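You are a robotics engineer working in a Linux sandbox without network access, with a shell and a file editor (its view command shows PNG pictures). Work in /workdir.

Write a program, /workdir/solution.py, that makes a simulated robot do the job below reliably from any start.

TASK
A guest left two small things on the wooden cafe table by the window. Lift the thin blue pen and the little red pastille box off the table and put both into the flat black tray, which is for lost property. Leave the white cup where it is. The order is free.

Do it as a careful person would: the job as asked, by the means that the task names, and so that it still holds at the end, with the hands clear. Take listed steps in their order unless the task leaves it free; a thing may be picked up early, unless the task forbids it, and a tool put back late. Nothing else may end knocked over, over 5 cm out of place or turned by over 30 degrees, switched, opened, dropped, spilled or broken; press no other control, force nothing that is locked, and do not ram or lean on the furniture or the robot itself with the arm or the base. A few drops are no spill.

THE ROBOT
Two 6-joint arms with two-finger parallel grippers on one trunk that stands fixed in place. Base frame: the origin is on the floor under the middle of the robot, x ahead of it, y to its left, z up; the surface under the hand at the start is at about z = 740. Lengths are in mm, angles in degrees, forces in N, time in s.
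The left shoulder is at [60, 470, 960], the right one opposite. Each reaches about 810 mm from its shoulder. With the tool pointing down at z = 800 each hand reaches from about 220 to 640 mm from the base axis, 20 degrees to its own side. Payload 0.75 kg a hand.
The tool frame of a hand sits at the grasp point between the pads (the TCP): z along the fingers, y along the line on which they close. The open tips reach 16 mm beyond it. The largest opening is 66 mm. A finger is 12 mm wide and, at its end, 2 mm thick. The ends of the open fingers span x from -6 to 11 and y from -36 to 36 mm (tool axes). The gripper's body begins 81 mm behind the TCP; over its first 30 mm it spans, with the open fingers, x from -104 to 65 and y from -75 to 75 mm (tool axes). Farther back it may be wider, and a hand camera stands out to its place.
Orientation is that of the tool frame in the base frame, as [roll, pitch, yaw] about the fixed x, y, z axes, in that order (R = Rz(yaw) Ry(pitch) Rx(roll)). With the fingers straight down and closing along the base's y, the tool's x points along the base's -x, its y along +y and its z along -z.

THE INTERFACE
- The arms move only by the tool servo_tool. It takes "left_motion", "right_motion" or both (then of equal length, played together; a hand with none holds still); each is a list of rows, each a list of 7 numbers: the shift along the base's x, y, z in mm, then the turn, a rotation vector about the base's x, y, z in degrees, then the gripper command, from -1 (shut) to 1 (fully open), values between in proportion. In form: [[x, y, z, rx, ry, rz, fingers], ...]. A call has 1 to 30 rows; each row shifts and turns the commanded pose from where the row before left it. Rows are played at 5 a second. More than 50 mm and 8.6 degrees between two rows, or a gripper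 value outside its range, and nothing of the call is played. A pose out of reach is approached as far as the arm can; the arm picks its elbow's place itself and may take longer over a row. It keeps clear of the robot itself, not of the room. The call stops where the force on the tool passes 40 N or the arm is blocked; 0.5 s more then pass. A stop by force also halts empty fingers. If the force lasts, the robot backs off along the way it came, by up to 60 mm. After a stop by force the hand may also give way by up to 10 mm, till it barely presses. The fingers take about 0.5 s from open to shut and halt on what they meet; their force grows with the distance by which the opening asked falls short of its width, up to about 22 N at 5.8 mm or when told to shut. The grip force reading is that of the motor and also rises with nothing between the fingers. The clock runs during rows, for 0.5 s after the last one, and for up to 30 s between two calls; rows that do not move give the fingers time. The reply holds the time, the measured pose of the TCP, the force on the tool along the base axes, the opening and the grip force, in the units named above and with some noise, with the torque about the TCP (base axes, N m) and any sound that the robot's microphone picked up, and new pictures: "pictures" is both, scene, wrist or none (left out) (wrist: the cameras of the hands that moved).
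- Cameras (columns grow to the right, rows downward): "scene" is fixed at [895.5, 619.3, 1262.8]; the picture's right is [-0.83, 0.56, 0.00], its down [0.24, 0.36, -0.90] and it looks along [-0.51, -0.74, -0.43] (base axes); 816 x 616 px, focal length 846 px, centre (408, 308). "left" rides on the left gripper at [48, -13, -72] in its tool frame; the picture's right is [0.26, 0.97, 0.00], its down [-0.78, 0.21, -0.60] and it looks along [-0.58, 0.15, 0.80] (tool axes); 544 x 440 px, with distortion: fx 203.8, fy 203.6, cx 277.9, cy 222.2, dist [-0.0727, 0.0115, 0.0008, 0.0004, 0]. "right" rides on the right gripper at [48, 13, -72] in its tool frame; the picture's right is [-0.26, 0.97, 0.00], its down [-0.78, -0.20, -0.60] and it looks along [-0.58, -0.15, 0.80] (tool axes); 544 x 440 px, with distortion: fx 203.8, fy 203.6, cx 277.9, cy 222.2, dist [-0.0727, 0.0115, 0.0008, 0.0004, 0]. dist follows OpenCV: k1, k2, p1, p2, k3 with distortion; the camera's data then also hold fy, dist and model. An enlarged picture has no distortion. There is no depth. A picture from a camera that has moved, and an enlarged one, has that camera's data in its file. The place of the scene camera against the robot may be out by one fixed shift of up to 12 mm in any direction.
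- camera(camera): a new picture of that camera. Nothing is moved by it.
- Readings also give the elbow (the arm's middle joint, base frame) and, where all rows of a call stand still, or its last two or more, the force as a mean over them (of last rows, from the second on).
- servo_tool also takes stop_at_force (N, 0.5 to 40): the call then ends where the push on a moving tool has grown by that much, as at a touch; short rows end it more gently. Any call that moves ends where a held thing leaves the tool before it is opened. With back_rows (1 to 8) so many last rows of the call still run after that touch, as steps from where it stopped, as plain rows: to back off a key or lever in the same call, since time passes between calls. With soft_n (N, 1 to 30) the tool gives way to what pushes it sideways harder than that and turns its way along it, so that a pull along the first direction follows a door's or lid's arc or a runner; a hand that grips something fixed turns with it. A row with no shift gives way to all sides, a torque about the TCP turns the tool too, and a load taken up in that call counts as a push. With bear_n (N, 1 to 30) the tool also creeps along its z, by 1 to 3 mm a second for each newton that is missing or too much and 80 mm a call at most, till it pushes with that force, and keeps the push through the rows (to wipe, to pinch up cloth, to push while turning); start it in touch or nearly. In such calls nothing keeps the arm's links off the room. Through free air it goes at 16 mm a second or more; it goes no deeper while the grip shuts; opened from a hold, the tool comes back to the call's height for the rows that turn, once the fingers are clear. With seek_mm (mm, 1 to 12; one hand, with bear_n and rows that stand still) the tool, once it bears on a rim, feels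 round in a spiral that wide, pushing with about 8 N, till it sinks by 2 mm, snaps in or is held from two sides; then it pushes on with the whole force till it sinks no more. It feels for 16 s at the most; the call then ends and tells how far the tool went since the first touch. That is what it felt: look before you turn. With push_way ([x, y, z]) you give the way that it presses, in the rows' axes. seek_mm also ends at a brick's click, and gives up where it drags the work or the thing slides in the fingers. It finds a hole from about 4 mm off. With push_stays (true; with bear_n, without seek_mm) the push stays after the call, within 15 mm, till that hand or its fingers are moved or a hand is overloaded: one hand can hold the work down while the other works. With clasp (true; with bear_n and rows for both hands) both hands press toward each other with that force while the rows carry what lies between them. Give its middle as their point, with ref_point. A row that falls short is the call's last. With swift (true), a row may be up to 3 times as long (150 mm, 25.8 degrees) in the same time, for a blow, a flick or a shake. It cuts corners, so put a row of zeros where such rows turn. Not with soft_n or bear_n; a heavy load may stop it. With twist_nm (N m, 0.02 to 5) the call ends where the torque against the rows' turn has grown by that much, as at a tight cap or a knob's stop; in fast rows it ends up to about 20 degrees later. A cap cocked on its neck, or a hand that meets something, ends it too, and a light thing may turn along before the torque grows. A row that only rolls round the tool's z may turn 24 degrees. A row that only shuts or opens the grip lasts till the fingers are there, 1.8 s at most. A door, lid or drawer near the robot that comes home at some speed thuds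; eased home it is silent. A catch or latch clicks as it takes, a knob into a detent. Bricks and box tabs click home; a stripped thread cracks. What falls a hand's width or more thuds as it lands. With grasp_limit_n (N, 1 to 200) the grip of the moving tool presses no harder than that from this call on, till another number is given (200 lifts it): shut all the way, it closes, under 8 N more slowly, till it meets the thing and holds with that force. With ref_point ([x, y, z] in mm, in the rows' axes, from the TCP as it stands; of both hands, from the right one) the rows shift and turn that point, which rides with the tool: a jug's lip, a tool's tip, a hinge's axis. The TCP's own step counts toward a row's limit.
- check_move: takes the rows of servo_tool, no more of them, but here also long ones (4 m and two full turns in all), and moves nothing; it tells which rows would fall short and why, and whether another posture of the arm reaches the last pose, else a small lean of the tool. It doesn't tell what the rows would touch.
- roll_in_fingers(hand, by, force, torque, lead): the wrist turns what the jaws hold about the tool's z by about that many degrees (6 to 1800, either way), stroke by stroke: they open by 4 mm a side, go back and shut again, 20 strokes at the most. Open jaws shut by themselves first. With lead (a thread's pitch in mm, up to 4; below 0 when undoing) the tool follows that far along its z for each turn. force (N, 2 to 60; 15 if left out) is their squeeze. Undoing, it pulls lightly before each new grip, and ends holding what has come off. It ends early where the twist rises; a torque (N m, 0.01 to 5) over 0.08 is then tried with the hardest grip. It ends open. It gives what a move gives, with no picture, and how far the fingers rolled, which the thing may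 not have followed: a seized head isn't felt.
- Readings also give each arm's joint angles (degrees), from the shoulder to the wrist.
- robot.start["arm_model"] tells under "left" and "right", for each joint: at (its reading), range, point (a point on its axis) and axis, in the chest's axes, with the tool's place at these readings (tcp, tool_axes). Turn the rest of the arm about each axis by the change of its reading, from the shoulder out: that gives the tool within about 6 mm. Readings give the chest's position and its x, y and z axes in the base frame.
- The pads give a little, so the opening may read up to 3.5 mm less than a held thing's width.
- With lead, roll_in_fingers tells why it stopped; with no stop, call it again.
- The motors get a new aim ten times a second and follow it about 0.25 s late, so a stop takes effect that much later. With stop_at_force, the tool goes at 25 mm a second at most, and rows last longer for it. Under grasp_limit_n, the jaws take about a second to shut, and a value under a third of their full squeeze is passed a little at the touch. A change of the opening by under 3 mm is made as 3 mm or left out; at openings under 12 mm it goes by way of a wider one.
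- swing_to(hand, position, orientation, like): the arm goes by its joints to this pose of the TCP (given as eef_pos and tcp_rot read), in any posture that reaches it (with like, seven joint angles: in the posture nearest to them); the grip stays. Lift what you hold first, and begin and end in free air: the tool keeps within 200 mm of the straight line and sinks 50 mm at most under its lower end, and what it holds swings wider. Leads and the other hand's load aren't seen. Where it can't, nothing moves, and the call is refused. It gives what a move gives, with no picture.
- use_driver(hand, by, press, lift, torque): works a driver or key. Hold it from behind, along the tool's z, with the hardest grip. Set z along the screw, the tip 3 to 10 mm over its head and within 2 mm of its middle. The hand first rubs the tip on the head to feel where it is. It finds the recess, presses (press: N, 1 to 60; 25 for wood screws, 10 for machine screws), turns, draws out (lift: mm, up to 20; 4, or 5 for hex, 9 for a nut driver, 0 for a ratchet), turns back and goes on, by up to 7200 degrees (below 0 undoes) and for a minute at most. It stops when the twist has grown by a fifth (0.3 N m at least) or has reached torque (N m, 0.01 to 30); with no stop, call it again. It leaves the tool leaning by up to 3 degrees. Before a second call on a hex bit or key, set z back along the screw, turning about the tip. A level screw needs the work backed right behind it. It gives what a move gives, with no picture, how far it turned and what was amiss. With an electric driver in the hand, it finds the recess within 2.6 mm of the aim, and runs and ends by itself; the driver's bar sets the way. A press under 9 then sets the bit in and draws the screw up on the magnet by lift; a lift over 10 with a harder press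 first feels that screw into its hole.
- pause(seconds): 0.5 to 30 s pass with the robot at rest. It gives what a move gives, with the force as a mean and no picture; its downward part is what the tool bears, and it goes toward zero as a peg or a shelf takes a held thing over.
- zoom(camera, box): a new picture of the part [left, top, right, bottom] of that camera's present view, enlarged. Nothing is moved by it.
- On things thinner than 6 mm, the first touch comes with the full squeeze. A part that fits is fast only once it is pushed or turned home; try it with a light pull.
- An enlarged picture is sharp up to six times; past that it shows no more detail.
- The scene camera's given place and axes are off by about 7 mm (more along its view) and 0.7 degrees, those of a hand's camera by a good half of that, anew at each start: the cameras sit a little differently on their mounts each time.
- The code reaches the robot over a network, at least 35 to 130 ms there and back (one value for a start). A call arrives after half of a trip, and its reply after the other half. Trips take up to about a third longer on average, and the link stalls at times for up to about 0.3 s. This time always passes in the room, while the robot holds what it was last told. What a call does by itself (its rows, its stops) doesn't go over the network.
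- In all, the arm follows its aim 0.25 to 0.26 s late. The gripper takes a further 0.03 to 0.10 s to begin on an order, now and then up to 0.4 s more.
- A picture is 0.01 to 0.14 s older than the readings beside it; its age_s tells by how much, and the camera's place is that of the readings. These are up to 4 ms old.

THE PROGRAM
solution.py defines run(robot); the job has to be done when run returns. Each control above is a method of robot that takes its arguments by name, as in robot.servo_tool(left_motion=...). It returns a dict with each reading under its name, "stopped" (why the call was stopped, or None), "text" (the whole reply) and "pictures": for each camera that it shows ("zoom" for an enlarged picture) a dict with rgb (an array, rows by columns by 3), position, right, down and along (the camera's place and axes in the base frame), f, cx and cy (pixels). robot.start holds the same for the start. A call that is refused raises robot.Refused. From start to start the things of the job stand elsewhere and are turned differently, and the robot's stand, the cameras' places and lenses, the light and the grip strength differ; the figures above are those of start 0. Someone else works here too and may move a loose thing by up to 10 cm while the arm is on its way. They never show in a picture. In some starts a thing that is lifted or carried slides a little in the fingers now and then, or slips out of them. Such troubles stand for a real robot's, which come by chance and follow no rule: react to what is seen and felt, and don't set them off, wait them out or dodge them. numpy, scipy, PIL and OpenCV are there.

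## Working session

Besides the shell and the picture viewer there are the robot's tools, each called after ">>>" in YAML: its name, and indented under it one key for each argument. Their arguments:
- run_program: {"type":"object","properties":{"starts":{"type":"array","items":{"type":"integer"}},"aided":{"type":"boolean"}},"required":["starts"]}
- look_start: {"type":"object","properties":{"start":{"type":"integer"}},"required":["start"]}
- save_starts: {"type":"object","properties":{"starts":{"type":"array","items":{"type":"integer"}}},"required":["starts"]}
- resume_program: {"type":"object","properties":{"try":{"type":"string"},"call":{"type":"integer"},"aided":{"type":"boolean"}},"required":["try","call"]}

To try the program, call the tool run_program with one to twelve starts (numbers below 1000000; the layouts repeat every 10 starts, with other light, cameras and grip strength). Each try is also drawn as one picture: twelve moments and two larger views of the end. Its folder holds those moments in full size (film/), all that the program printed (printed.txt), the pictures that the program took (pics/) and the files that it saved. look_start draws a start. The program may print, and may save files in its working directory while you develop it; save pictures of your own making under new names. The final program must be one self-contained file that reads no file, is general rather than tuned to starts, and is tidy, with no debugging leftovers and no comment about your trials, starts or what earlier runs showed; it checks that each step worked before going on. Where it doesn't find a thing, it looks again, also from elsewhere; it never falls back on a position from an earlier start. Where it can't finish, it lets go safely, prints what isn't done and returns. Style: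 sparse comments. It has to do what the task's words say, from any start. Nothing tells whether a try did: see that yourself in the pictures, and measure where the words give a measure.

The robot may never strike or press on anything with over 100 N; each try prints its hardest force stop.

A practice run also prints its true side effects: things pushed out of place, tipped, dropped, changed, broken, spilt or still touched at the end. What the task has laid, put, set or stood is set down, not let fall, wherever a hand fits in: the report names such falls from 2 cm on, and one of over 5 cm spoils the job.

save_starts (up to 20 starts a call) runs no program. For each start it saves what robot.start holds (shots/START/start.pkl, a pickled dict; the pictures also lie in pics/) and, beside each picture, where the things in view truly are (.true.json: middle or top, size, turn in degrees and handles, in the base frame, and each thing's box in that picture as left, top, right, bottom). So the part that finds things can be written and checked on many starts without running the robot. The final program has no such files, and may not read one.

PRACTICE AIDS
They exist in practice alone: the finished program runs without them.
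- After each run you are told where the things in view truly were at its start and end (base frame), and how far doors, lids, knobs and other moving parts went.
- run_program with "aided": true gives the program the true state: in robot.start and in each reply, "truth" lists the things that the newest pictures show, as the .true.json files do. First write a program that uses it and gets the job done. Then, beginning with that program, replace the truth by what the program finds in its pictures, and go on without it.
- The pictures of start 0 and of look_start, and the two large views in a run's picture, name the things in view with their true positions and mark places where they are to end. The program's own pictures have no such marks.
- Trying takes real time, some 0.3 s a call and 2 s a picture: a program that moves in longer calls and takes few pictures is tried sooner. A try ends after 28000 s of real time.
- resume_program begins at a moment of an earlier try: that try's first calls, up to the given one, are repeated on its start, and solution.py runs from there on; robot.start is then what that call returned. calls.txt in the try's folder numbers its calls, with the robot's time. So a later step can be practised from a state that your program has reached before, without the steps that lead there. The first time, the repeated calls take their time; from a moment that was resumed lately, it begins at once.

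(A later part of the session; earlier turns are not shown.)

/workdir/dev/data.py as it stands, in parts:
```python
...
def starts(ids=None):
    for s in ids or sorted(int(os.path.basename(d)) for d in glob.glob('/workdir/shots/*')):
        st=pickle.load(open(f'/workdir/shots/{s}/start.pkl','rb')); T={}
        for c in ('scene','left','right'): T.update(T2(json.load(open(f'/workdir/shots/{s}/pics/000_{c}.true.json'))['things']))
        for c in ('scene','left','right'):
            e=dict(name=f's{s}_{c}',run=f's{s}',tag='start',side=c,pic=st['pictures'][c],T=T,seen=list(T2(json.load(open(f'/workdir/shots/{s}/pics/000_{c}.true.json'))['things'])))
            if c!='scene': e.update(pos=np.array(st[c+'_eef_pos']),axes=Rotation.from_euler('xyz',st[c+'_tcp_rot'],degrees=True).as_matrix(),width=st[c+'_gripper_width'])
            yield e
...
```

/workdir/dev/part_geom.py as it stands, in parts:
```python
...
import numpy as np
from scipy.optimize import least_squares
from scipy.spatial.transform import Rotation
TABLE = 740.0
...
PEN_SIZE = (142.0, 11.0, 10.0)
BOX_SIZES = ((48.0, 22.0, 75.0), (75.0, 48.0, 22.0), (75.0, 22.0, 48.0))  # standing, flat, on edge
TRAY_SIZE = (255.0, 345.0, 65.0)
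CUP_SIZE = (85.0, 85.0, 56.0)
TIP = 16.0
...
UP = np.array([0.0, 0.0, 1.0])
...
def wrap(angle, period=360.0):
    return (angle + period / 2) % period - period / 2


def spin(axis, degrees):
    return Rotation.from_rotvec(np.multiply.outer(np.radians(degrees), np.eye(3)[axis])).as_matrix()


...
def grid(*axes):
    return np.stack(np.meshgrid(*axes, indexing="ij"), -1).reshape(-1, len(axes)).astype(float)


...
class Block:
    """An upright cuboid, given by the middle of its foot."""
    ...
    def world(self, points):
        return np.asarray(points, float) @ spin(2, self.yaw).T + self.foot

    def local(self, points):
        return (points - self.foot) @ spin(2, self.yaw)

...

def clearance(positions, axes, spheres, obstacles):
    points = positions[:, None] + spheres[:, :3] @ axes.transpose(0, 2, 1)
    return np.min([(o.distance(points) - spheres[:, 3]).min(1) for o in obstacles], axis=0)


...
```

View /workdir/dev/m1.png

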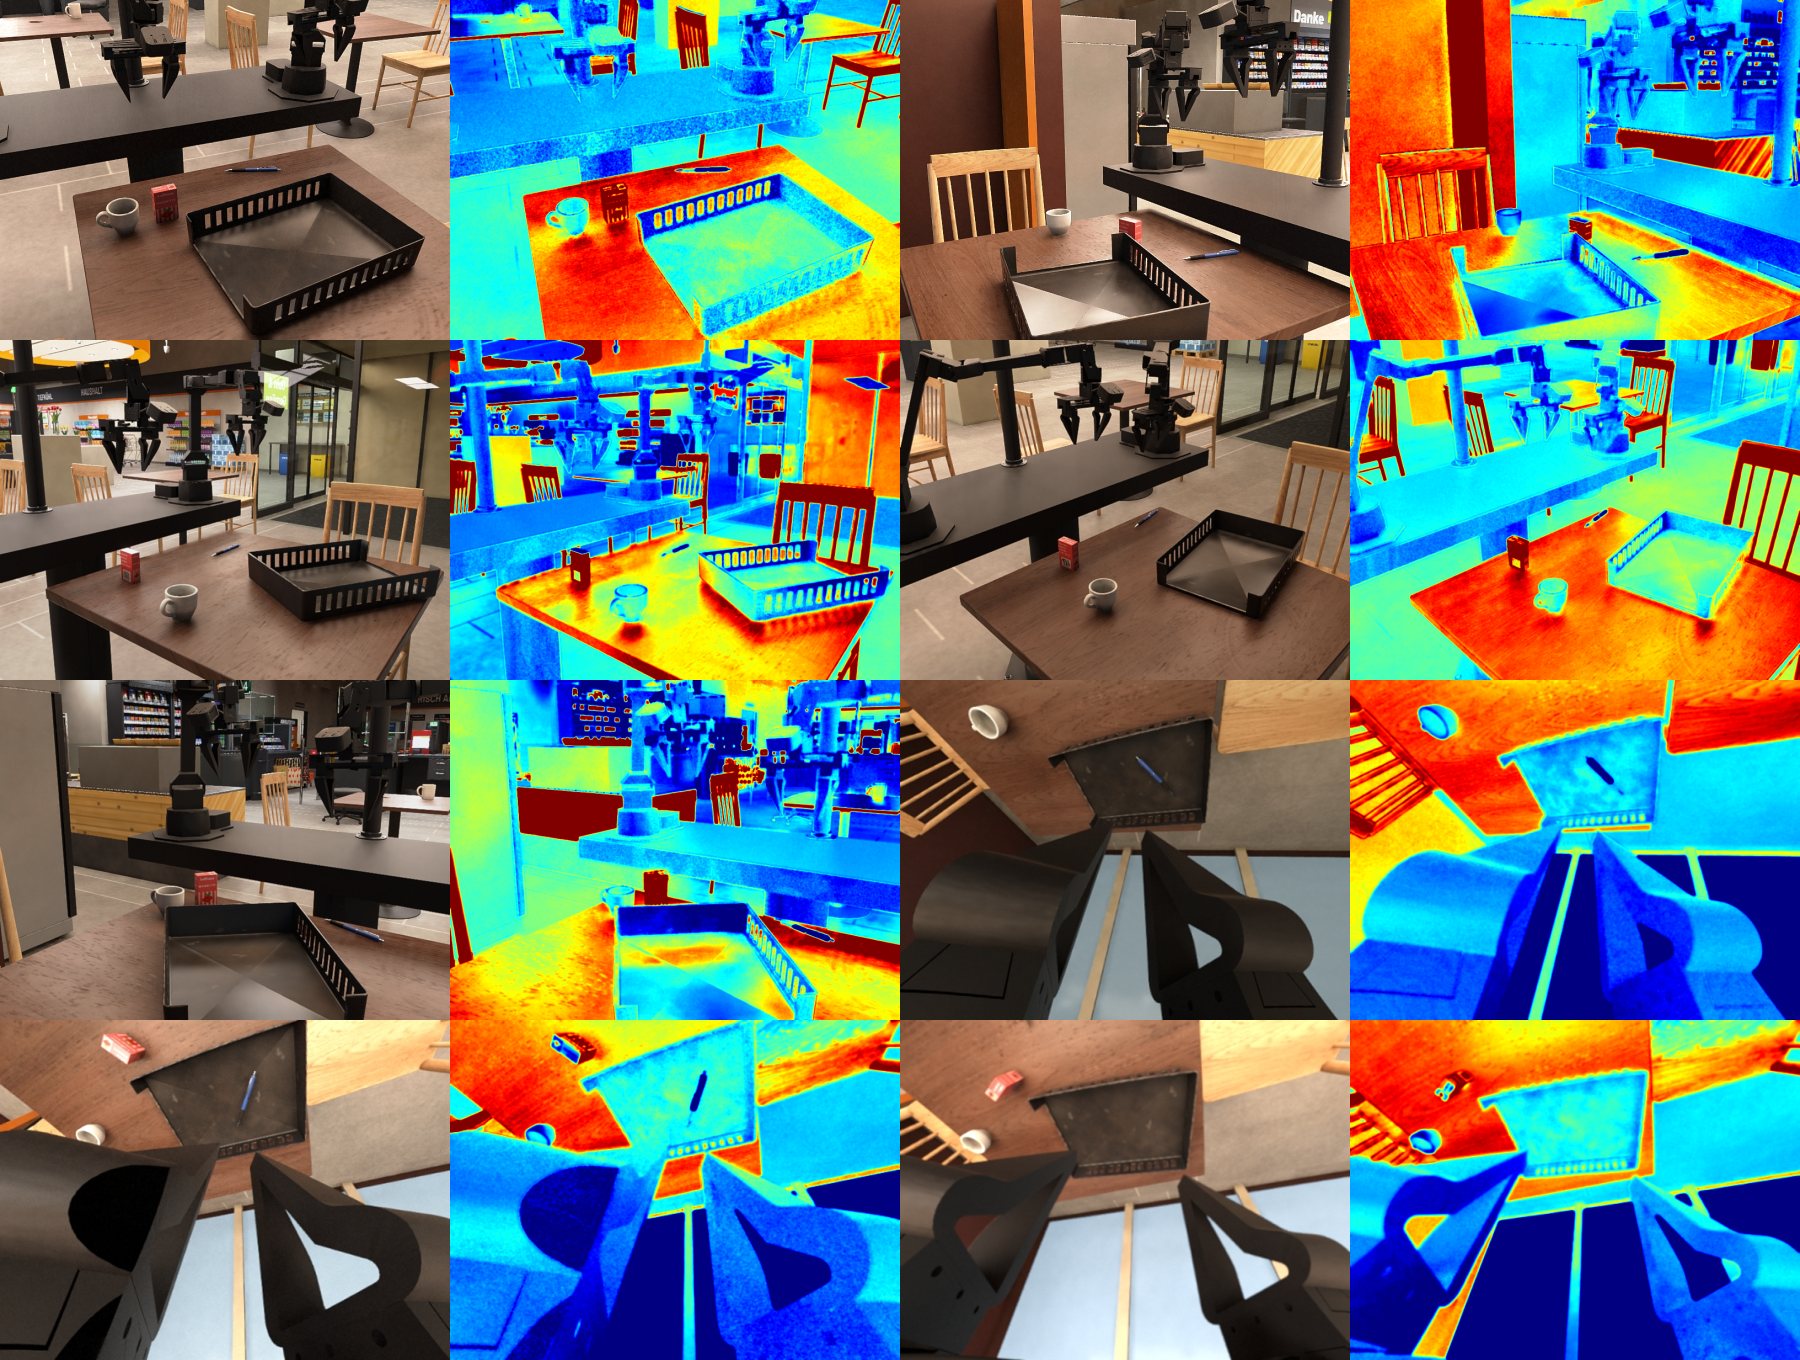

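```bash
cd /workdir/dev; cat > part_view.py <<'E'

# ---------------------------------------------------------------- pictures

class View:
    """A picture with its camera model and colour measures.

    A pose error is (turn about x, turn about y, lift) of the camera, taken about the pivot.
    """

    def __init__(self, picture, hand=None):
        self.origin = np.array(picture["position"], float)
        self.axes = np.array([picture["right"], picture["down"], picture["along"]], float).T
        self.focal = np.array([picture["f"], picture.get("fy", picture["f"])])
        self.centre = np.array([picture["cx"], picture["cy"]]) - 0.5
        self.lens = np.array(picture.get("dist", np.zeros(5)), float)
        self.pivot = hand.position if hand else self.origin
        self.doubt = np.array([3.0, 3.0, 5.0] if hand else [0.5, 0.5, 8.0])
        height, width = picture["rgb"].shape[:2]
        self.blind = np.zeros((height, width), bool)
        if hand:
            coarse = grid(np.arange(0, height, 2), np.arange(0, width, 2))[:, ::-1] + 0.5
            hidden = fingers_hide(self.rays(coarse) @ hand.axes, hand.camera, hand.width)
            self.blind = hidden.reshape((height + 1) // 2, -1).repeat(2, 0).repeat(2, 1)[:height, :width]
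        self.blind[[0, -1]] = self.blind[:, [0, -1]] = True
        self.measure_colours(picture["rgb"])

    def measure_colours(self, rgb):
        r, g, b = cv2.split(cv2.GaussianBlur(rgb.astype(np.float32), (0, 0), 0.7))
        warm, yellow = np.log((r + 8) / (g + 8)), np.log((g + 8) / (b + 8))
        wood = (warm > 0.22) & (warm < 0.65) & (yellow > 0.12) & (warm > 0.95 * yellow) & (warm < 2.5 * yellow) \
            & (r > 70) & ~self.blind
        typical = [np.median(c[wood]) for c in (r, g, b)] if wood.sum() > 1500 else [135.0, 92.0, 68.0]
        warmth = np.log((typical[0] + 8) / (typical[1] + 8))
        ratio = np.clip((typical[0] - typical[1]) / (typical[1] - typical[2]), 1.3, 2.6)
        light = np.log((r + 10) / (typical[0] + 10))
        self.wood = wood
        self.red = np.minimum((r - g) - ratio * np.maximum(g - b, 0), r - 55) * (135 / typical[0]) ** 0.5
        self.blue = np.log((b + 20) / (r + 20))
        self.black = -np.clip(light, -1.2, 0.2) - 2 * np.clip(warm - warmth, -0.3, 0.0)
        self.white = np.log((g + 10) / (typical[1] + 10)) * (warm < 0.6 * warmth) * (np.abs(yellow - 0.1) < 0.17)

    def distort(self, xy):
        k1, k2, p1, p2, k3 = self.lens
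        x, y = xy[..., 0], xy[..., 1]
        r2 = np.minimum(x * x + y * y, 6.0)
        gain = 1 + r2 * (k1 + r2 * (k2 + r2 * k3))
        return np.stack([x * gain + 2 * p1 * x * y + p2 * (r2 + 2 * x * x),
                         y * gain + p1 * (r2 + 2 * y * y) + 2 * p2 * x * y], -1)

    def pose(self, error):
        turn = Rotation.from_rotvec([error[0], error[1], 0], degrees=True).as_matrix()
        return self.pivot + turn @ (self.origin - self.pivot) + UP * error[2], turn @ self.axes

    def flatten(self, points, error=(0, 0, 0)):
        """Points on the plane one unit before the lens, free of distortion."""
        origin, axes = self.pose(error)
        q = (points - origin) @ axes
        return q[..., :2] / np.maximum(q[..., 2:], 0.15 * np.linalg.norm(q, axis=-1, keepdims=True))

    def project(self, points, error=(0, 0, 0)):
        return self.distort(self.flatten(points, error)) * self.focal + self.centre

    def undistort(self, pixels):
        seen = (pixels - self.centre) / self.focal
        xy = seen.copy()
        for _ in range(12):
            xy += 0.8 * (seen - self.distort(xy))
        return xy

    def rays(self, pixels, error=(0, 0, 0)):
        xy = self.undistort(pixels)
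        return np.concatenate([xy, np.ones_like(xy[..., :1])], -1) @ self.pose(error)[1].T

    def on_plane(self, pixels, height):
        rays = self.rays(pixels)
        return self.origin + rays * ((height - self.origin[2]) / np.minimum(rays[..., 2:], -1e-3))

    def sample(self, image, pixels):
        """Values at the pixels, and whether each of them is in plain view."""
        values = map_coordinates(image.astype(np.float32, copy=False), [pixels[..., 1], pixels[..., 0]], order=1, mode="nearest")
        column = np.clip(np.rint(pixels[..., 0]), 0, image.shape[1] - 1).astype(int)
        row = np.clip(np.rint(pixels[..., 1]), 0, image.shape[0] - 1).astype(int)
        return values, ~self.blind[row, column]

    def blobs(self, measure, weak, strong, gap):
        mask = ((measure > weak) & ~self.blind).astype(np.uint8)
        count, labels = cv2.connectedComponents(cv2.dilate(mask, np.ones((gap, gap), np.uint8)))
        labels *= mask
        cores = np.bincount(labels[measure > strong], minlength=count)
        for label in np.flatnonzero(cores[1:] >= 6) + 1:
            yield np.argwhere(labels == label)[:, ::-1].astype(float)

    def at_edge(self, pixels):
        return ~self.sample(self.blind, pixels[..., None, :] + grid((-3, 0, 3), (-3, 0, 3)))[1].all(-1)

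    def on_furniture(self, pixels):
        """The share of a blob's surroundings that looks like the table top or the tray."""
        mask = np.zeros(self.blind.shape, np.uint8)
        cv2.fillConvexPoly(mask, cv2.convexHull(pixels.astype(np.int32)), 1)
        ring = (cv2.dilate(mask, np.ones((17, 17), np.uint8)) > cv2.dilate(mask, np.ones((7, 7), np.uint8))) & ~self.blind
        return (self.wood | (self.black > 0.35))[ring].mean() if ring.any() else 0.0


def ray_hits(origin, rays, normals, limits):
    """Which rays pass through the convex body normals . p <= limits."""
    speed, gap = rays @ normals.T, limits - normals @ origin
    time = gap / np.where(np.abs(speed) < 1e-9, 1e-9, speed)
    return np.where(speed < 0, time, 0).max(-1) < np.where(speed >= 0, time, np.inf).min(-1)


def fingers_hide(rays, camera, opening, margin=3.5):
    hidden = rays[..., 2] < 0.12 * np.linalg.norm(rays, axis=-1)
    half = opening / 2
    for s in (-1, 1):
        normals = np.array([(0, -s, 0), (0, s, 0.48), (0, s, 0), (0, 0, 1), (1, 0, 0.38), (-1, 0, 0.42), (1, 0, 0), (-1, 0, 0)])
        limits = np.array([-half, half + 10, half + 28, TIP, 14, 11, 29, 29]) + margin
        hidden |= ray_hits(camera, rays, normals.astype(float), limits)
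    return hidden


def within_work_area(point):
    return 150 < point[0] < 1000 and abs(point[1]) < 560

E
cat > part_find.py <<'E'

# ---------------------------------------------------------------- finding things

@dataclass
class Sighting:
    thing: Block
    doubt: float  # rough error of its place, in mm
    whole: bool = True


def range_doubt(view, point):
    offset = point - view.origin
    return 2 + np.linalg.norm(point - view.pivot) * np.radians(view.doubt[0] + 0.5) * np.linalg.norm(offset) / abs(offset[2])


def find_pen(view):
    """Finds the blue barrel; the dark grip at one of its ends tells which way the pen points."""
    best, best_misfit = None, 1.0
    level = TABLE + PEN_SIZE[2] / 2
    for pixels in view.blobs(view.blue, 0.04, 0.2, 9):
        if len(pixels) > 9000:
            continue
        points = view.on_plane(pixels, level)
        middle = points.mean(0)
        if not within_work_area(middle) or view.on_furniture(pixels) < 0.55:
            continue
        way = np.linalg.svd(points - middle, full_matrices=False)[2][0]
        along, across = (points - middle) @ way, (points - middle) @ np.cross(UP, way)
        ends = np.percentile(along, [0.3, 99.7])
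        cut = [view.at_edge(pixels[np.abs(along - end) < 3]).any() for end in ends]
        length = ends[1] - ends[0]
        misfit = max(np.log(length / BARREL) if any(cut) else abs(np.log(length / BARREL)), 0) / 0.45
        if length < 30 or across.std() > 7 or misfit + 0.5 * any(cut) > best_misfit:
            continue
        if cut[0] != cut[1]:
            ends = np.array([ends[1] - BARREL, ends[1]] if cut[0] else [ends[0], ends[0] + BARREL])
        shade = []
        for end, s in zip(ends, (-1, 1)):
            values, seen = view.sample(view.black, view.project(middle + np.outer(end + s * np.arange(5, 26, 2), way)))
            shade.append(values[seen].mean() if seen.sum() > 3 else 0.7)
        shift = np.clip((shade[1] - shade[0]) / 0.3, -1, 1) * BARREL_OFFSET
        foot = np.r_[(middle + way * (ends.mean() + shift))[:2], TABLE]
        pen = Block(foot, np.degrees(np.arctan2(way[1], way[0])), PEN_SIZE)
        best, best_misfit = Sighting(pen, range_doubt(view, foot), not any(cut)), misfit + 0.5 * any(cut)
    return best


def fit_box(view, pixels):
    """Fits the box's outline to a blob, in each of the ways that it can rest."""
    turns = np.radians(np.arange(0, 360, 10))
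    ways = np.c_[np.cos(turns), np.sin(turns)]
    hull = cv2.convexHull(pixels.astype(np.float32))[:, 0].astype(float)
    extents = view.undistort(hull) @ ways.T
    cut = view.at_edge(hull[extents.argmax(0)])
    noise = (0.8 + 0.008 * np.ptp(pixels, axis=0).max()) / view.focal[0]

    def residuals(x, size):
        corners = Block(np.r_[x[:2], TABLE], x[2], size).corners()
        miss = ((view.flatten(corners, x[3:]) @ ways.T).max(0) - extents.max(0)) / noise
        excess = np.sqrt(4 * np.log1p(np.maximum(miss, 0) ** 2 / 4))
        return np.r_[0.6 * np.where(miss > 0, excess * np.where(cut, 0.05, 1), miss), x[3:] / view.doubt]

    fits = []
    for size in BOX_SIZES:
        middle = view.on_plane(hull.mean(0), TABLE + size[2] / 2)
        seeds = sorted(([*middle[:2], yaw, 0, 0, 0] for yaw in range(0, 180, 15)),
                       key=lambda x: (residuals(np.array(x), size) ** 2).sum())
        fits += [(least_squares(residuals, x, args=(size,), diff_step=None, x_scale=[3, 3, 5, 1, 1, 3], max_nfev=25), size)
                 for x in seeds[:3]]
    fit, size = min(fits, key=lambda f: f[0].cost + 0.7 * (f[1] != BOX_SIZES[0]))
    return Block(np.r_[fit.x[:2], TABLE], fit.x[2], size), fit.cost, cut.mean(), fit.x[3:]


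def find_box(view):
    best, best_misfit = None, 45.0
    for pixels in view.blobs(view.red, 20, 38, 5):
        middle = view.on_plane(pixels.mean(0), TABLE + 35)
        if not within_work_area(middle) or len(pixels) < 30 or view.on_furniture(pixels) < 0.4:
            continue
        spread = np.ptp(view.undistort(pixels[::max(1, len(pixels) // 300)]), axis=0).max() * ((middle - view.origin) @ view.axes[:, 2])
        if not 22 < spread < 190:
            continue
        box, misfit, cut, error = fit_box(view, pixels)
        if misfit + 10 * cut < best_misfit and within_work_area(box.foot):
            best, best_misfit = Sighting(box, range_doubt(view, box.foot), cut < 0.1 and misfit < 14), misfit + 10 * cut
            best.info = (misfit, cut, error) #DBG
    return best


def find_cup(view):
    """The place where a disc of the cup's size is whitest against its surroundings."""
    middles = grid(np.arange(200, 900, 6), np.arange(-480, 480, 6), (TABLE + 32,))
    white = cv2.blur((view.white > 0.15).astype(np.float32), (3, 3))
    value, seen = view.sample(white, view.project(middles))
    middles = middles[seen & (value > 0.3)]
    if not len(middles):
        return None
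    sight = middles - view.origin
    first = np.cross(sight, UP + 1e-3)
    second = np.cross(sight, first)
    turns = np.radians(np.arange(0, 360, 20))
    circle = sum(f(turns)[None, :, None] * (v / np.linalg.norm(v, axis=1, keepdims=True))[:, None]
                 for f, v in ((np.cos, first), (np.sin, second)))
    inner, inner_seen = view.sample(white, view.project(middles[:, None] + np.concatenate([12 * circle, 24 * circle], 1)))
    outer, outer_seen = view.sample(white, view.project(middles[:, None] + np.concatenate([42 * circle, 54 * circle], 1)))
    wood, _ = view.sample(view.wood, view.project(middles[:, None] + 60 * circle))
    score = (inner * inner_seen).mean(1) - (outer * outer_seen + 0.3 * ~outer_seen).mean(1) + np.minimum(wood.mean(1) - 0.4, 0)
    best = np.argmax(score)
    foot = np.r_[middles[best, :2], TABLE]
    s = Sighting(Block(foot, 0.0, CUP_SIZE), 5 + range_doubt(view, foot)) #DBG
    s.info = score[best] #DBG
    return s if score[best] > 0.5 else None


def tray_model():
    """The tray's slabs as (low, high) corners, and points along its edges with their directions."""
    a, b, h = TRAY_SIZE[0] / 2, TRAY_SIZE[1] / 2, TRAY_SIZE[2]
    stub, lip = a - 25, 7.0
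    slabs = [((-a, -b, 0), (a, b, lip)), ((-a, b - 3, 0), (a, b, h)), ((-a, -b, 0), (3 - a, b, h)), ((a - 3, -b, 0), (a, b, h)),
             ((-a, -b, 0), (-stub, 3 - b, h)), ((stub, -b, 0), (a, 3 - b, h))]
    edges = [((-a, b, z), (a, b, z)) for z in (0, h)] + [((-a, -b, 0), (a, -b, 0)), ((-stub, -b, lip), (stub, -b, lip))]
    for s in (-1, 1):
        edges += [((s * a, -b, z), (s * a, b, z)) for z in (0, h)]
        edges += [((s * x, y, 0), (s * x, y, h)) for x, y in ((a - 2, b - 2), (a - 2, 2 - b), (stub, -b))]
    points, ways = [], []
    for first, last in np.array(edges, float):
        length = np.linalg.norm(last - first)
        share = np.arange(12, length - 11, 9) / length
        points += list(first + np.outer(share, last - first))
        ways += [(last - first) / length] * len(share)
    return np.array(slabs, float), np.array(points), np.array(ways)


def tray_covers(tray, origin, rays, slabs):
    normals = np.vstack([np.eye(3), -np.eye(3)])
    origin, rays = tray.local(origin), rays @ spin(2, tray.yaw)
    return np.any([ray_hits(origin, rays, normals, np.r_[high, -low]) for low, high in slabs], axis=0)


def guess_trays(view, count):
    """Places where the tray's surface would look black and the table round it would not."""
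    a, b, h = np.array(TRAY_SIZE) * [0.5, 0.5, 1]
    rim = np.vstack([grid((-1, 1), np.linspace(-0.9, 0.9, 7)), grid(np.linspace(-0.8, 0.8, 5), (-1, 1))])
    inside = np.vstack([np.c_[rim * [a - 12, b - 12], np.full(len(rim), 5)], np.c_[rim * [a - 8, b - 8], np.full(len(rim), h - 12)][:14],
                        grid((-60, 0, 60), (-90, 0, 90), (5,))])
    outside = np.c_[rim * [a + 22, b + 22], np.zeros(len(rim))]
    black = cv2.blur(np.clip((view.black - 0.35) / 0.6, 0, 1), (5, 5))
    feet = grid(np.arange(340, 861, 16), np.arange(-340, 421, 16), (TABLE,))
    guesses = []
    for yaw in range(0, 180, 10):
        turn = spin(2, yaw)
        eyes = (view.origin - feet) @ turn
        away = np.sign(outside[:, :2]) * (np.abs(rim) == 1)
        rise = np.maximum(away @ (-eyes[:, :2] + 0).T + np.abs(outside[:, :2] * away).sum(1, keepdims=True), 0).T / eyes[:, 2:]
        ring = outside + (rise * h * 1.1)[..., None] * np.c_[away, np.zeros(len(rim))]
        dark, dark_seen = view.sample(black, view.project(feet[:, None] + inside @ turn.T))
        light, light_seen = view.sample(black, view.project(feet[:, None] + ring @ turn.T))
        score = ((dark - 0.5) * dark_seen).sum(1) / np.maximum(dark_seen.sum(1), 0.7 * len(inside)) \
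            + ((0.5 - light) * light_seen).sum(1) / np.maximum(light_seen.sum(1), 0.7 * len(outside))
        guesses += [(score[k], Block(feet[k], float(yaw), TRAY_SIZE)) for k in np.argsort(-score)[:3]]
    chosen = []
    for _, tray in sorted(guesses, key=lambda g: -g[0]):
        if all(np.linalg.norm(tray.foot - c.foot) > 35 or abs(wrap(tray.yaw - c.yaw, 180)) > 15 for c in chosen):
            chosen.append(tray)
    return chosen[:count]


def fit_tray(view, tray, trust=200.0):
    """Draws the tray's outline to the nearest steps from black to lighter. Gives the share of it that fits."""
    slabs, points, ways = tray_model()
    x = np.r_[tray.foot[:2], tray.yaw, 0, 0, 0]
    seed = x.copy()
    doubt = np.r_[trust, trust, trust / 4, view.doubt]
    for search in (30, 22, 15, 10, 6, 4):
        tray = Block(np.r_[x[:2], TABLE], x[2], TRAY_SIZE)
        origin = view.pose(x[3:])[0]
        pixels = view.project(tray.world(points), x[3:])
        tangents = view.project(tray.world(points + ways), x[3:]) - pixels
        normals = tangents[:, ::-1] * [1, -1] / (np.linalg.norm(tangents, axis=1, keepdims=True) + 1e-9)
        scale = view.focal[0] / np.linalg.norm(tray.world(points) - origin, axis=1)
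        sides = [tray_covers(tray, origin, view.rays(pixels + (s * np.maximum(2.5 * scale, 1.5))[:, None] * normals, x[3:]), slabs)
                 for s in (-1, 1)]
        normals *= np.where(sides[0], 1, -1)[:, None]
        steps = np.linspace(-1, 1, 41)
        offsets = np.outer(np.maximum(search * scale, 3), steps)
        probes = pixels[:, None] + offsets[..., None] * normals[:, None]
        half = (np.maximum(1.5 * scale, 1.3) * (1 + search / 20))[:, None, None] * normals[:, None]
        (inner, inner_seen), (outer, outer_seen) = (view.sample(view.black, probes + s * half) for s in (-1, 1))
        usable = (sides[0] != sides[1]) & inner_seen[:, 20] & outer_seen[:, 20]
        contrast = (inner - outer) * inner_seen * outer_seen * (inner > 0.5)
        pick = (contrast * (1 - 0.5 * steps**2)).argmax(1)
        strength = contrast[np.arange(len(pick)), pick]
        found = usable & (strength > 0.2)
        if found.sum() < 15:
            return None
        goals = probes[np.arange(len(pick)), pick][found]
        noise = np.maximum(search * scale[found] / 5, 1.0)
        weight = 0.5 * np.minimum(strength[found] / 0.6, 1)

        def residuals(x):
            moved = view.project(Block(np.r_[x[:2], TABLE], x[2], TRAY_SIZE).world(points[found]), x[3:])
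            miss = ((moved - goals) * normals[found]).sum(1) / noise
            return np.r_[weight * np.sign(miss) * np.sqrt(2 * np.log1p(miss**2 / 2)), (x - seed) / doubt]

        fit = least_squares(residuals, x, max_nfev=8)
        x = fit.x
    share = (np.abs(fit.fun[:-6] / weight) < 1.3).sum() / max(usable.sum(), 60)
    spread = np.sqrt(np.diag(np.linalg.inv(fit.jac.T @ fit.jac))[:2].sum())
    return Block(np.r_[x[:2], TABLE], x[2], TRAY_SIZE), share - 0.01 * (fit.fun[-3:] ** 2).sum(), spread, x[3:], usable.sum()


def find_tray(view, last=None):
    seeds = [last] if last else [replace(t, yaw=t.yaw + flip) for t in guess_trays(view, 4) for flip in (0, 180)]
    fits = [f for f in (fit_tray(view, seed, 25.0 if last else 200.0) for seed in seeds) if f]
    if not fits:
        return None
    tray, share, spread, error, n = max(fits, key=lambda f: f[1])
    s = Sighting(tray, spread)
    s.info = (share, error, n) #DBG
    return s

E
sed -i 's/^from scipy.optimize import least_squares/from scipy.ndimage import map_coordinates\nfrom scipy.optimize import least_squares/; s/^BOX_SIZES = /BARREL, BARREL_OFFSET = 84.0, 17.0  # length of the blue part, and how far it lies from the pen'"'"'s middle\nBOX_SIZES = /' part_geom.py
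cat > mk.sh <<'E'
cd /workdir/dev; cat part_geom.py part_view.py part_find.py part_arm.py part_plan.py > sol0.py
E
cat > ev.py <<'E'
import sys,types,time
from sol0 import *; from data import *; from mont import mont
np.set_printoptions(precision=1,suppress=True,linewidth=170)
def view(e):
    h=None
    if e['side']!='scene': h=types.SimpleNamespace(position=e['pos'],axes=e['axes'],width=e['width'],camera=(e['pic']['position']-e['pos'])@e['axes'])
    return View(e['pic'],h)
def err(s,t):
    d=s.thing.foot[:2]-t['centre'][:2]; y=np.radians(t['yaw'])
    return np.array([d@[np.cos(y),np.sin(y)],d@[-np.sin(y),np.cos(y)],wrap(s.thing.yaw-t['yaw'],180)])
def draw(v,e,blocks,error=(0,0,0)):
    im=e['pic']['rgb'][...,::-1].copy(); im[v.blind]=im[v.blind]//2+np.array([60,0,0],np.uint8)
    for b in blocks:
        C=b.corners()
        for i in range(8):
            for j in (1,2,4):
                if i&j==0:
                    u=v.project(C[i]+np.linspace(0,1,8)[:,None]*(C[i|j]-C[i]),error); cv2.polylines(im,[np.clip(u,-3000,3000).round().astype(np.int32)],False,(0,255,0),1)
    im=cv2.resize(im,(544,440),interpolation=cv2.INTER_AREA); cv2.putText(im,e['name'],(5,430),0,.7,(0,255,255),2)
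    return im
E
sh mk.sh; cat > t.py <<'E'
from ev import *
t0=time.time()
for e in starts():
    if e['side']!='scene': continue
    v=view(e); s=find_tray(v)
    if s: print(e['name'],err(s,e['T']['tray']),'flip' if abs(wrap(s.thing.yaw-e['T']['tray']['yaw']))>90 else '','%.1f %.2f'%(s.doubt,s.info[0]),*s.info[1:])
    else: print(e['name'],None)
print(time.time()-t0)
E
python3 t.py
```

```text
s0_scene [10.2 11.5 -1.1]  5.8 0.89 [-0.4 -0.2 -3.1] 96
s1_scene [  8.5 -10.1   0.2]  4.1 0.95 [-0.4  0.   4.1] 126
s2_scene [ -7.8 -16.   -0.8]  4.9 0.94 [-0.4  0.2  6.8] 103
s3_scene [ 8.4 11.   0.2]  2.5 0.88 [ 1.1 -0.6  7.8] 123
s4_scene [25.5 16.9 -0.5]  3.0 0.95 [-0.2 -0.9 10.4] 124
s5_scene [-10.5   5.8  -0.8]  2.8 0.99 [ 0.4  0.2 -0.1] 134
s6_scene [ -6.4 -22.5  -0.8]  6.5 0.79 [-0.7 -0.1  9. ] 101
s7_scene [ 8.3 16.4 -0.4]  5.2 0.98 [-0.2  0.4  7.7] 98
s8_scene [-9.7 -1.4  0.9]  3.6 0.90 [ 0.4 -0.1  3.2] 126
s9_scene [ 5.3 -2.3  1.6]  2.5 0.84 [-0.1 -0.6 19.9] 155
s10_scene [-6.2  5.5  0.6]  2.9 0.98 [-0.1  0.4  0.9] 109
s11_scene [20.6 28.2 -0.2]  3.0 0.96 [ 0.  -0.6 11.4] 129
s12_scene [ -5.4 -11.1  -0.9]  4.8 0.92 [-0.5  0.1 -2.9] 105
s13_scene [10.2 30.8 -0.6]  2.8 0.81 [-0.2 -0.4 14.5] 131
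s14_scene [ 8.1 12.7  0.3]  4.4 0.93 [ 0.7 -0.  -9.4] 124
s15_scene [-22.6  -3.5   0.8]  2.8 0.95 [0.3 0.5 7.5] 159
s16_scene [ 7.1  8.6 -0.4]  6.9 0.90 [-0.3  0.4  6. ] 87
s17_scene [7.8 4.5 0.2]  5.5 0.93 [ 0.2  0.1 -6.6] 102
s18_scene [  1.1 -11.    0.5]  3.1 0.92 [ 0.  -1.  -2.5] 108
s19_scene [-16.8 -22.6   0.5]  3.8 0.91 [-0.5 -0.2 13.8] 135
10.556323289871216
```

```bash
cd /workdir/dev; ls -la; cat part_geom.py part_arm.py
```

```text
total 6456
drwxr-xr-x 2 agent agent    4096 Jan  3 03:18 .
drwxr-xr-x 7 agent agent    4096 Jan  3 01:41 ..
-rw-r--r-- 1 agent agent    1749 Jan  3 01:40 camerr.py
-rw-r--r-- 1 agent agent    1411 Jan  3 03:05 data.py
-rw-r--r-- 1 agent agent    1087 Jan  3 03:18 ev.py
-rw-r--r-- 1 agent agent     768 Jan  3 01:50 grid.py
-rw-r--r-- 1 agent agent    1608 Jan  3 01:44 kin.py
-rw-r--r-- 1 agent agent 3679193 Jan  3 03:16 m1.png
-rw-r--r-- 1 agent agent 2792573 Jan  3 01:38 m2.png
-rw-r--r-- 1 agent agent      95 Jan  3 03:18 mk.sh
-rw-r--r-- 1 agent agent     418 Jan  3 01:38 mont.py
-rw-r--r-- 1 agent agent    3837 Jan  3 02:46 part_aided.py
-rw-r--r-- 1 agent agent    6736 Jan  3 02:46 part_arm.py
-rw-r--r-- 1 agent agent   11950 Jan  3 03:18 part_find.py
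-rw-r--r-- 1 agent agent    3766 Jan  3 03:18 part_geom.py
-rw-r--r-- 1 agent agent    6282 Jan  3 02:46 part_plan.py
-rw-r--r-- 1 agent agent    6300 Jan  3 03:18 part_view.py
-rw-r--r-- 1 agent agent     570 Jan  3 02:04 show.py
-rw-r--r-- 1 agent agent   35034 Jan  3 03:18 sol0.py
-rw-r--r-- 1 agent agent     542 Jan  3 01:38 summ.py
-rw-r--r-- 1 agent agent     330 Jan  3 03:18 t.py
-rw-r--r-- 1 agent agent    1357 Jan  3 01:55 tplan.py
"""Puts the blue pen and the red pastille box into the black lost-property tray."""
from dataclasses import dataclass, replace

import cv2
import numpy as np
from scipy.ndimage import map_coordinates
from scipy.optimize import least_squares
from scipy.spatial.transform import Rotation

TABLE = 740.0
TRAY_FLOOR = TABLE + 3.5
PEN_SIZE = (142.0, 11.0, 10.0)
BARREL, BARREL_OFFSET = 84.0, 17.0  # length of the blue part, and how far it lies from the pen's middle
BOX_SIZES = ((48.0, 22.0, 75.0), (75.0, 48.0, 22.0), (75.0, 22.0, 48.0))  # standing, flat, on edge
TRAY_SIZE = (255.0, 345.0, 65.0)
CUP_SIZE = (85.0, 85.0, 56.0)
TIP = 16.0
OPEN = 66.0
CLEAR_Z = TABLE + 100  # whatever travels sideways stays above this
UP = np.array([0.0, 0.0, 1.0])


# ---------------------------------------------------------------- geometry

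def wrap(angle, period=360.0):
    return (angle + period / 2) % period - period / 2


def spin(axis, degrees):
    return Rotation.from_rotvec(np.multiply.outer(np.radians(degrees), np.eye(3)[axis])).as_matrix()


def tool_axes(angles):
    """Angles are (yaw, roll, tilt); all zero is fingers down with the camera facing ahead."""
    yaw, roll, tilt = np.asarray(angles, float).T
    return spin(2, yaw) @ spin(0, roll) @ spin(1, -tilt) @ np.diag([-1.0, 1.0, -1.0])


def tool_angles(axes):
    yaw, roll, pitch = Rotation.from_matrix(axes @ np.diag([-1.0, 1.0, -1.0])).as_euler("ZXY", degrees=True)
    return np.array([yaw, roll, -pitch])


def grid(*axes):
    return np.stack(np.meshgrid(*axes, indexing="ij"), -1).reshape(-1, len(axes)).astype(float)


@dataclass
class Block:
    """An upright cuboid, given by the middle of its foot."""
    foot: np.ndarray
    yaw: float
    size: tuple

    @property
    def middle(self):
        return self.foot + UP * self.size[2] / 2

    def world(self, points):
        return np.asarray(points, float) @ spin(2, self.yaw).T + self.foot

    def local(self, points):
        return (points - self.foot) @ spin(2, self.yaw)

    def corners(self):
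        return self.world(grid((-0.5, 0.5), (-0.5, 0.5), (0, 1)) * self.size)

    def inset(self, points):
        """How far points lie inside the outline, seen from above."""
        return (np.array(self.size[:2]) / 2 - np.abs(self.local(points)[..., :2])).min(-1)

    def distance(self, points):
        q = self.local(points)
        q[..., :2] = np.abs(q[..., :2]) - np.array(self.size[:2]) / 2
        q[..., 2] -= self.size[2]
        return np.linalg.norm(np.maximum(q, 0), axis=-1) + np.minimum(q.max(-1), 0)


ROBOT_SHELF = Block(np.array([30.0, 0.0, TABLE]), 0.0, (305.0, 1200.0, 95.0))


def tray_walls(tray):
    a, b, h = tray.size
    return [Block(tray.world([s * (a / 2 - 3), 0, 0]), tray.yaw, (6, b, h)) for s in (-1, 1)] + \
           [Block(tray.world([0, s * (b / 2 - 3), 0]), tray.yaw, (a, 6, h)) for s in (-1, 1)]


def hand_spheres(opening, camera):
    """The hand as spheres (x, y, z, radius) in the tool frame."""
    finger = ((2, 1, 10, 6), (1, 5, -4, 10), (-10, 11, -25, 11), (10, 11, -25, 11),
              (-16, 16, -46, 13), (16, 16, -46, 13), (0, 14, -62, 16))
    spheres = [(x, s * (opening / 2 + y), z, r) for x, y, z, r in finger for s in (-1, 1)]
    spheres += [(x, y, -86, 13) for x in (-9, 9) for y in (-64, -42, -21, 0, 21, 42, 64)]
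    spheres += [(*(camera + [7, 0, -10]), 14), (-92, 0, -112, 28), (-55, 0, -118, 25), (-10, 0, -125, 32)]
    return np.array(spheres, float)


def clearance(positions, axes, spheres, obstacles):
    points = positions[:, None] + spheres[:, :3] @ axes.transpose(0, 2, 1)
    return np.min([(o.distance(points) - spheres[:, 3]).min(1) for o in obstacles], axis=0)


def short_of(value, wanted, scale):
    return (np.maximum(wanted - value, 0) / scale) ** 2


# ---------------------------------------------------------------- arms

class Trouble(Exception):
    pass


class Arm:
    def __init__(self, robot, side):
        self.robot, self.side = robot, side
        self.reading = robot.start
        self.command = 1.0
        model = robot.start["arm_model"][side]
        points = np.array(model["point"] + [model["tcp"]])[[1, 3, 5, 7]]
        self.shoulder = points[0] + robot.start["chest position"]
        self.upper, self.fore, self.hand = np.linalg.norm(np.diff(points, axis=0), axis=1)
        self.reach = self.upper + self.fore - 18
        self.camera = (robot.start["pictures"][side]["position"] - self.position) @ self.axes

    @property
    def position(self):
        return np.array(self.reading[self.side + "_eef_pos"])

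    @property
    def axes(self):
        return Rotation.from_euler("xyz", self.reading[self.side + "_tcp_rot"], degrees=True).as_matrix()

    @property
    def angles(self):
        return tool_angles(self.axes)

    @property
    def width(self):
        return self.reading[self.side + "_gripper_width"]

    def bearing(self, points):
        offset = points - self.shoulder
        return np.degrees(np.arctan2(offset[..., 1], offset[..., 0]))

    def strain(self, positions, axes):
        """Cost of tool poses: 0 when comfortable, rising toward the joints' limits, inf beyond them."""
        along = axes[..., 2]
        wrist = positions - self.hand * along - self.shoulder
        span = np.linalg.norm(wrist, axis=-1)
        rise = np.arcsin(wrist[..., 2] / span)
        upper, fore = self.upper, self.fore
        lift = np.degrees(rise + np.arccos(np.clip((upper**2 + span**2 - fore**2) / (2 * upper * span), -1, 1)))
        dip = rise - np.arccos(np.clip((fore**2 + span**2 - upper**2) / (2 * fore * span), -1, 1))
        heading = np.arctan2(wrist[..., 1], wrist[..., 0])
        forearm = np.stack([np.cos(dip) * np.cos(heading), np.cos(dip) * np.sin(heading), np.sin(dip)], -1)
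        hinge = np.stack([-np.sin(heading), np.cos(heading), 0 * heading], -1)
        bent = np.cross(forearm, along)
        sine = np.linalg.norm(bent, axis=-1) + 1e-9
        bend = np.degrees(np.arctan2(sine, (forearm * along).sum(-1)))
        twist = np.degrees(np.arccos(np.clip((bent * hinge).sum(-1) / sine, -1, 1)))
        roll = np.degrees(np.arccos(np.clip((bent * axes[..., 1]).sum(-1) / sine, -1, 1)))
        margins = np.stack([(self.reach - span) / 22, (lift - 10.5) / 5, (bend - 15) / 20, (120 - bend) / 10,
                            (80 - twist) / 40, (160 - roll) / 60, (span - 200) / 50])
        return np.where(margins.min(0) > 0, short_of(margins, 1, 1).sum(0), np.inf)

    def play(self, rows, **options):
        rows = [[float(v) for v in row] + [self.command] for row in rows]
        for first in range(0, len(rows), 30):
            self.reading = self.robot.servo_tool(**{self.side + "_motion": rows[first:first + 30]}, **options)
            if self.reading["stopped"]:
                print("stopped:", self.reading["stopped"])
                return False
        return True

    def grip(self, opening, **options):
        self.command = float(np.clip(2 * opening / OPEN - 1, -1, 1))
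        self.play([np.zeros(6)] * 5, **options)

    def glide(self, position, angles, pace=30.0):
        """One smooth move; the wrist goes along a straight line, so it stays within reach."""
        start, goal = self.angles, np.array(angles, float)
        wrists = np.array([self.position - self.hand * self.axes[:, 2], position - self.hand * tool_axes(goal)[:, 2]])
        for pose, bearing in zip((start, goal), self.bearing(wrists)):
            pose[0] = bearing + wrap(pose[0] - bearing)

        def path(share):
            axes = tool_axes(start + share[:, None] * (goal - start))
            wrist = wrists[0] + share[:, None] * (wrists[1] - wrists[0])
            return axes, wrist, wrist + self.hand * axes[:, :, 2]

        share = np.linspace(0, 1, 101)
        _, wrist, points = path(share)
        stretch = np.linalg.norm(wrist - self.shoulder, axis=1) / (self.upper + self.fore)
        elbow = 2 * np.degrees(np.arccos(np.minimum(stretch, 1)))
        effort = np.maximum(np.linalg.norm(np.diff(points, axis=0), axis=1) / pace, np.abs(np.diff(elbow)) / (pace / 6))
        effort = np.r_[0, np.cumsum(np.maximum(effort, np.abs(goal - start).sum() / 750 + 1e-6))]
        clock = np.linspace(0, 1, int(np.ceil(1.5 * max(effort[-1], 1))) + 1)
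        axes, _, points = path(np.interp(clock * clock * (3 - 2 * clock) * effort[-1], effort, share))
        turns = Rotation.from_matrix(axes[1:] @ axes[:-1].transpose(0, 2, 1)).as_rotvec(degrees=True)
        return self.play(np.hstack([np.diff(points, axis=0), turns]))

    def move(self, position, angles, tolerance=(6.0, 10.0), pace=30.0):
        """Moves and makes up for the soft joints' lag; tolerance is (sideways, vertical)."""
        for _ in range(4):
            if not self.glide(position, angles, pace):
                raise Trouble("the move was stopped")
            miss = self.position - position
            if np.hypot(*miss[:2]) < tolerance[0] and abs(miss[2]) < tolerance[1]:
                return
        if np.linalg.norm(miss) > 20:
            raise Trouble("the hand did not get there")

    def rise(self, height):
        """Goes straight up in stages to at least this height, drawing in only where the arm is too short."""
        place, angles = self.position[:2], self.angles
        for stage in (28, 45, 120, 120, 120):
            if self.position[2] > height - 4:
                return
            goal = np.r_[place, min(height + 8, self.position[2] + stage)]
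            wrist = goal - self.hand * self.axes[:, 2] - self.shoulder
            room = np.sqrt(max(self.reach**2 - wrist[2] ** 2, 0))
            goal[:2] -= wrist[:2] * max(0.0, 1 - room / np.hypot(*wrist[:2]))
            if not self.glide(goal, angles, 15.0):
                raise Trouble("the lift was stopped")

    def touch_down(self, position, above, below, ease=5.0):
        """Sinks in short steps till the hand halts on something. Tells whether it did."""
        if not self.glide(position + UP * above, self.angles, 12.0):
            return True
        heights = [self.position[2]]
        while heights[-1] > position[2] - below and len(heights) < 30:
            drift = np.clip(0.5 * (position - self.position)[:2], -0.7, 0.7)
            if not self.play([[*drift, -3, 0, 0, 0]]):
                return True
            heights.append(self.position[2])
            if len(heights) > 2 and heights[-3] - heights[-1] < 1.3:
                self.play([[0, 0, ease, 0, 0, 0]])
                return True
        return False
```

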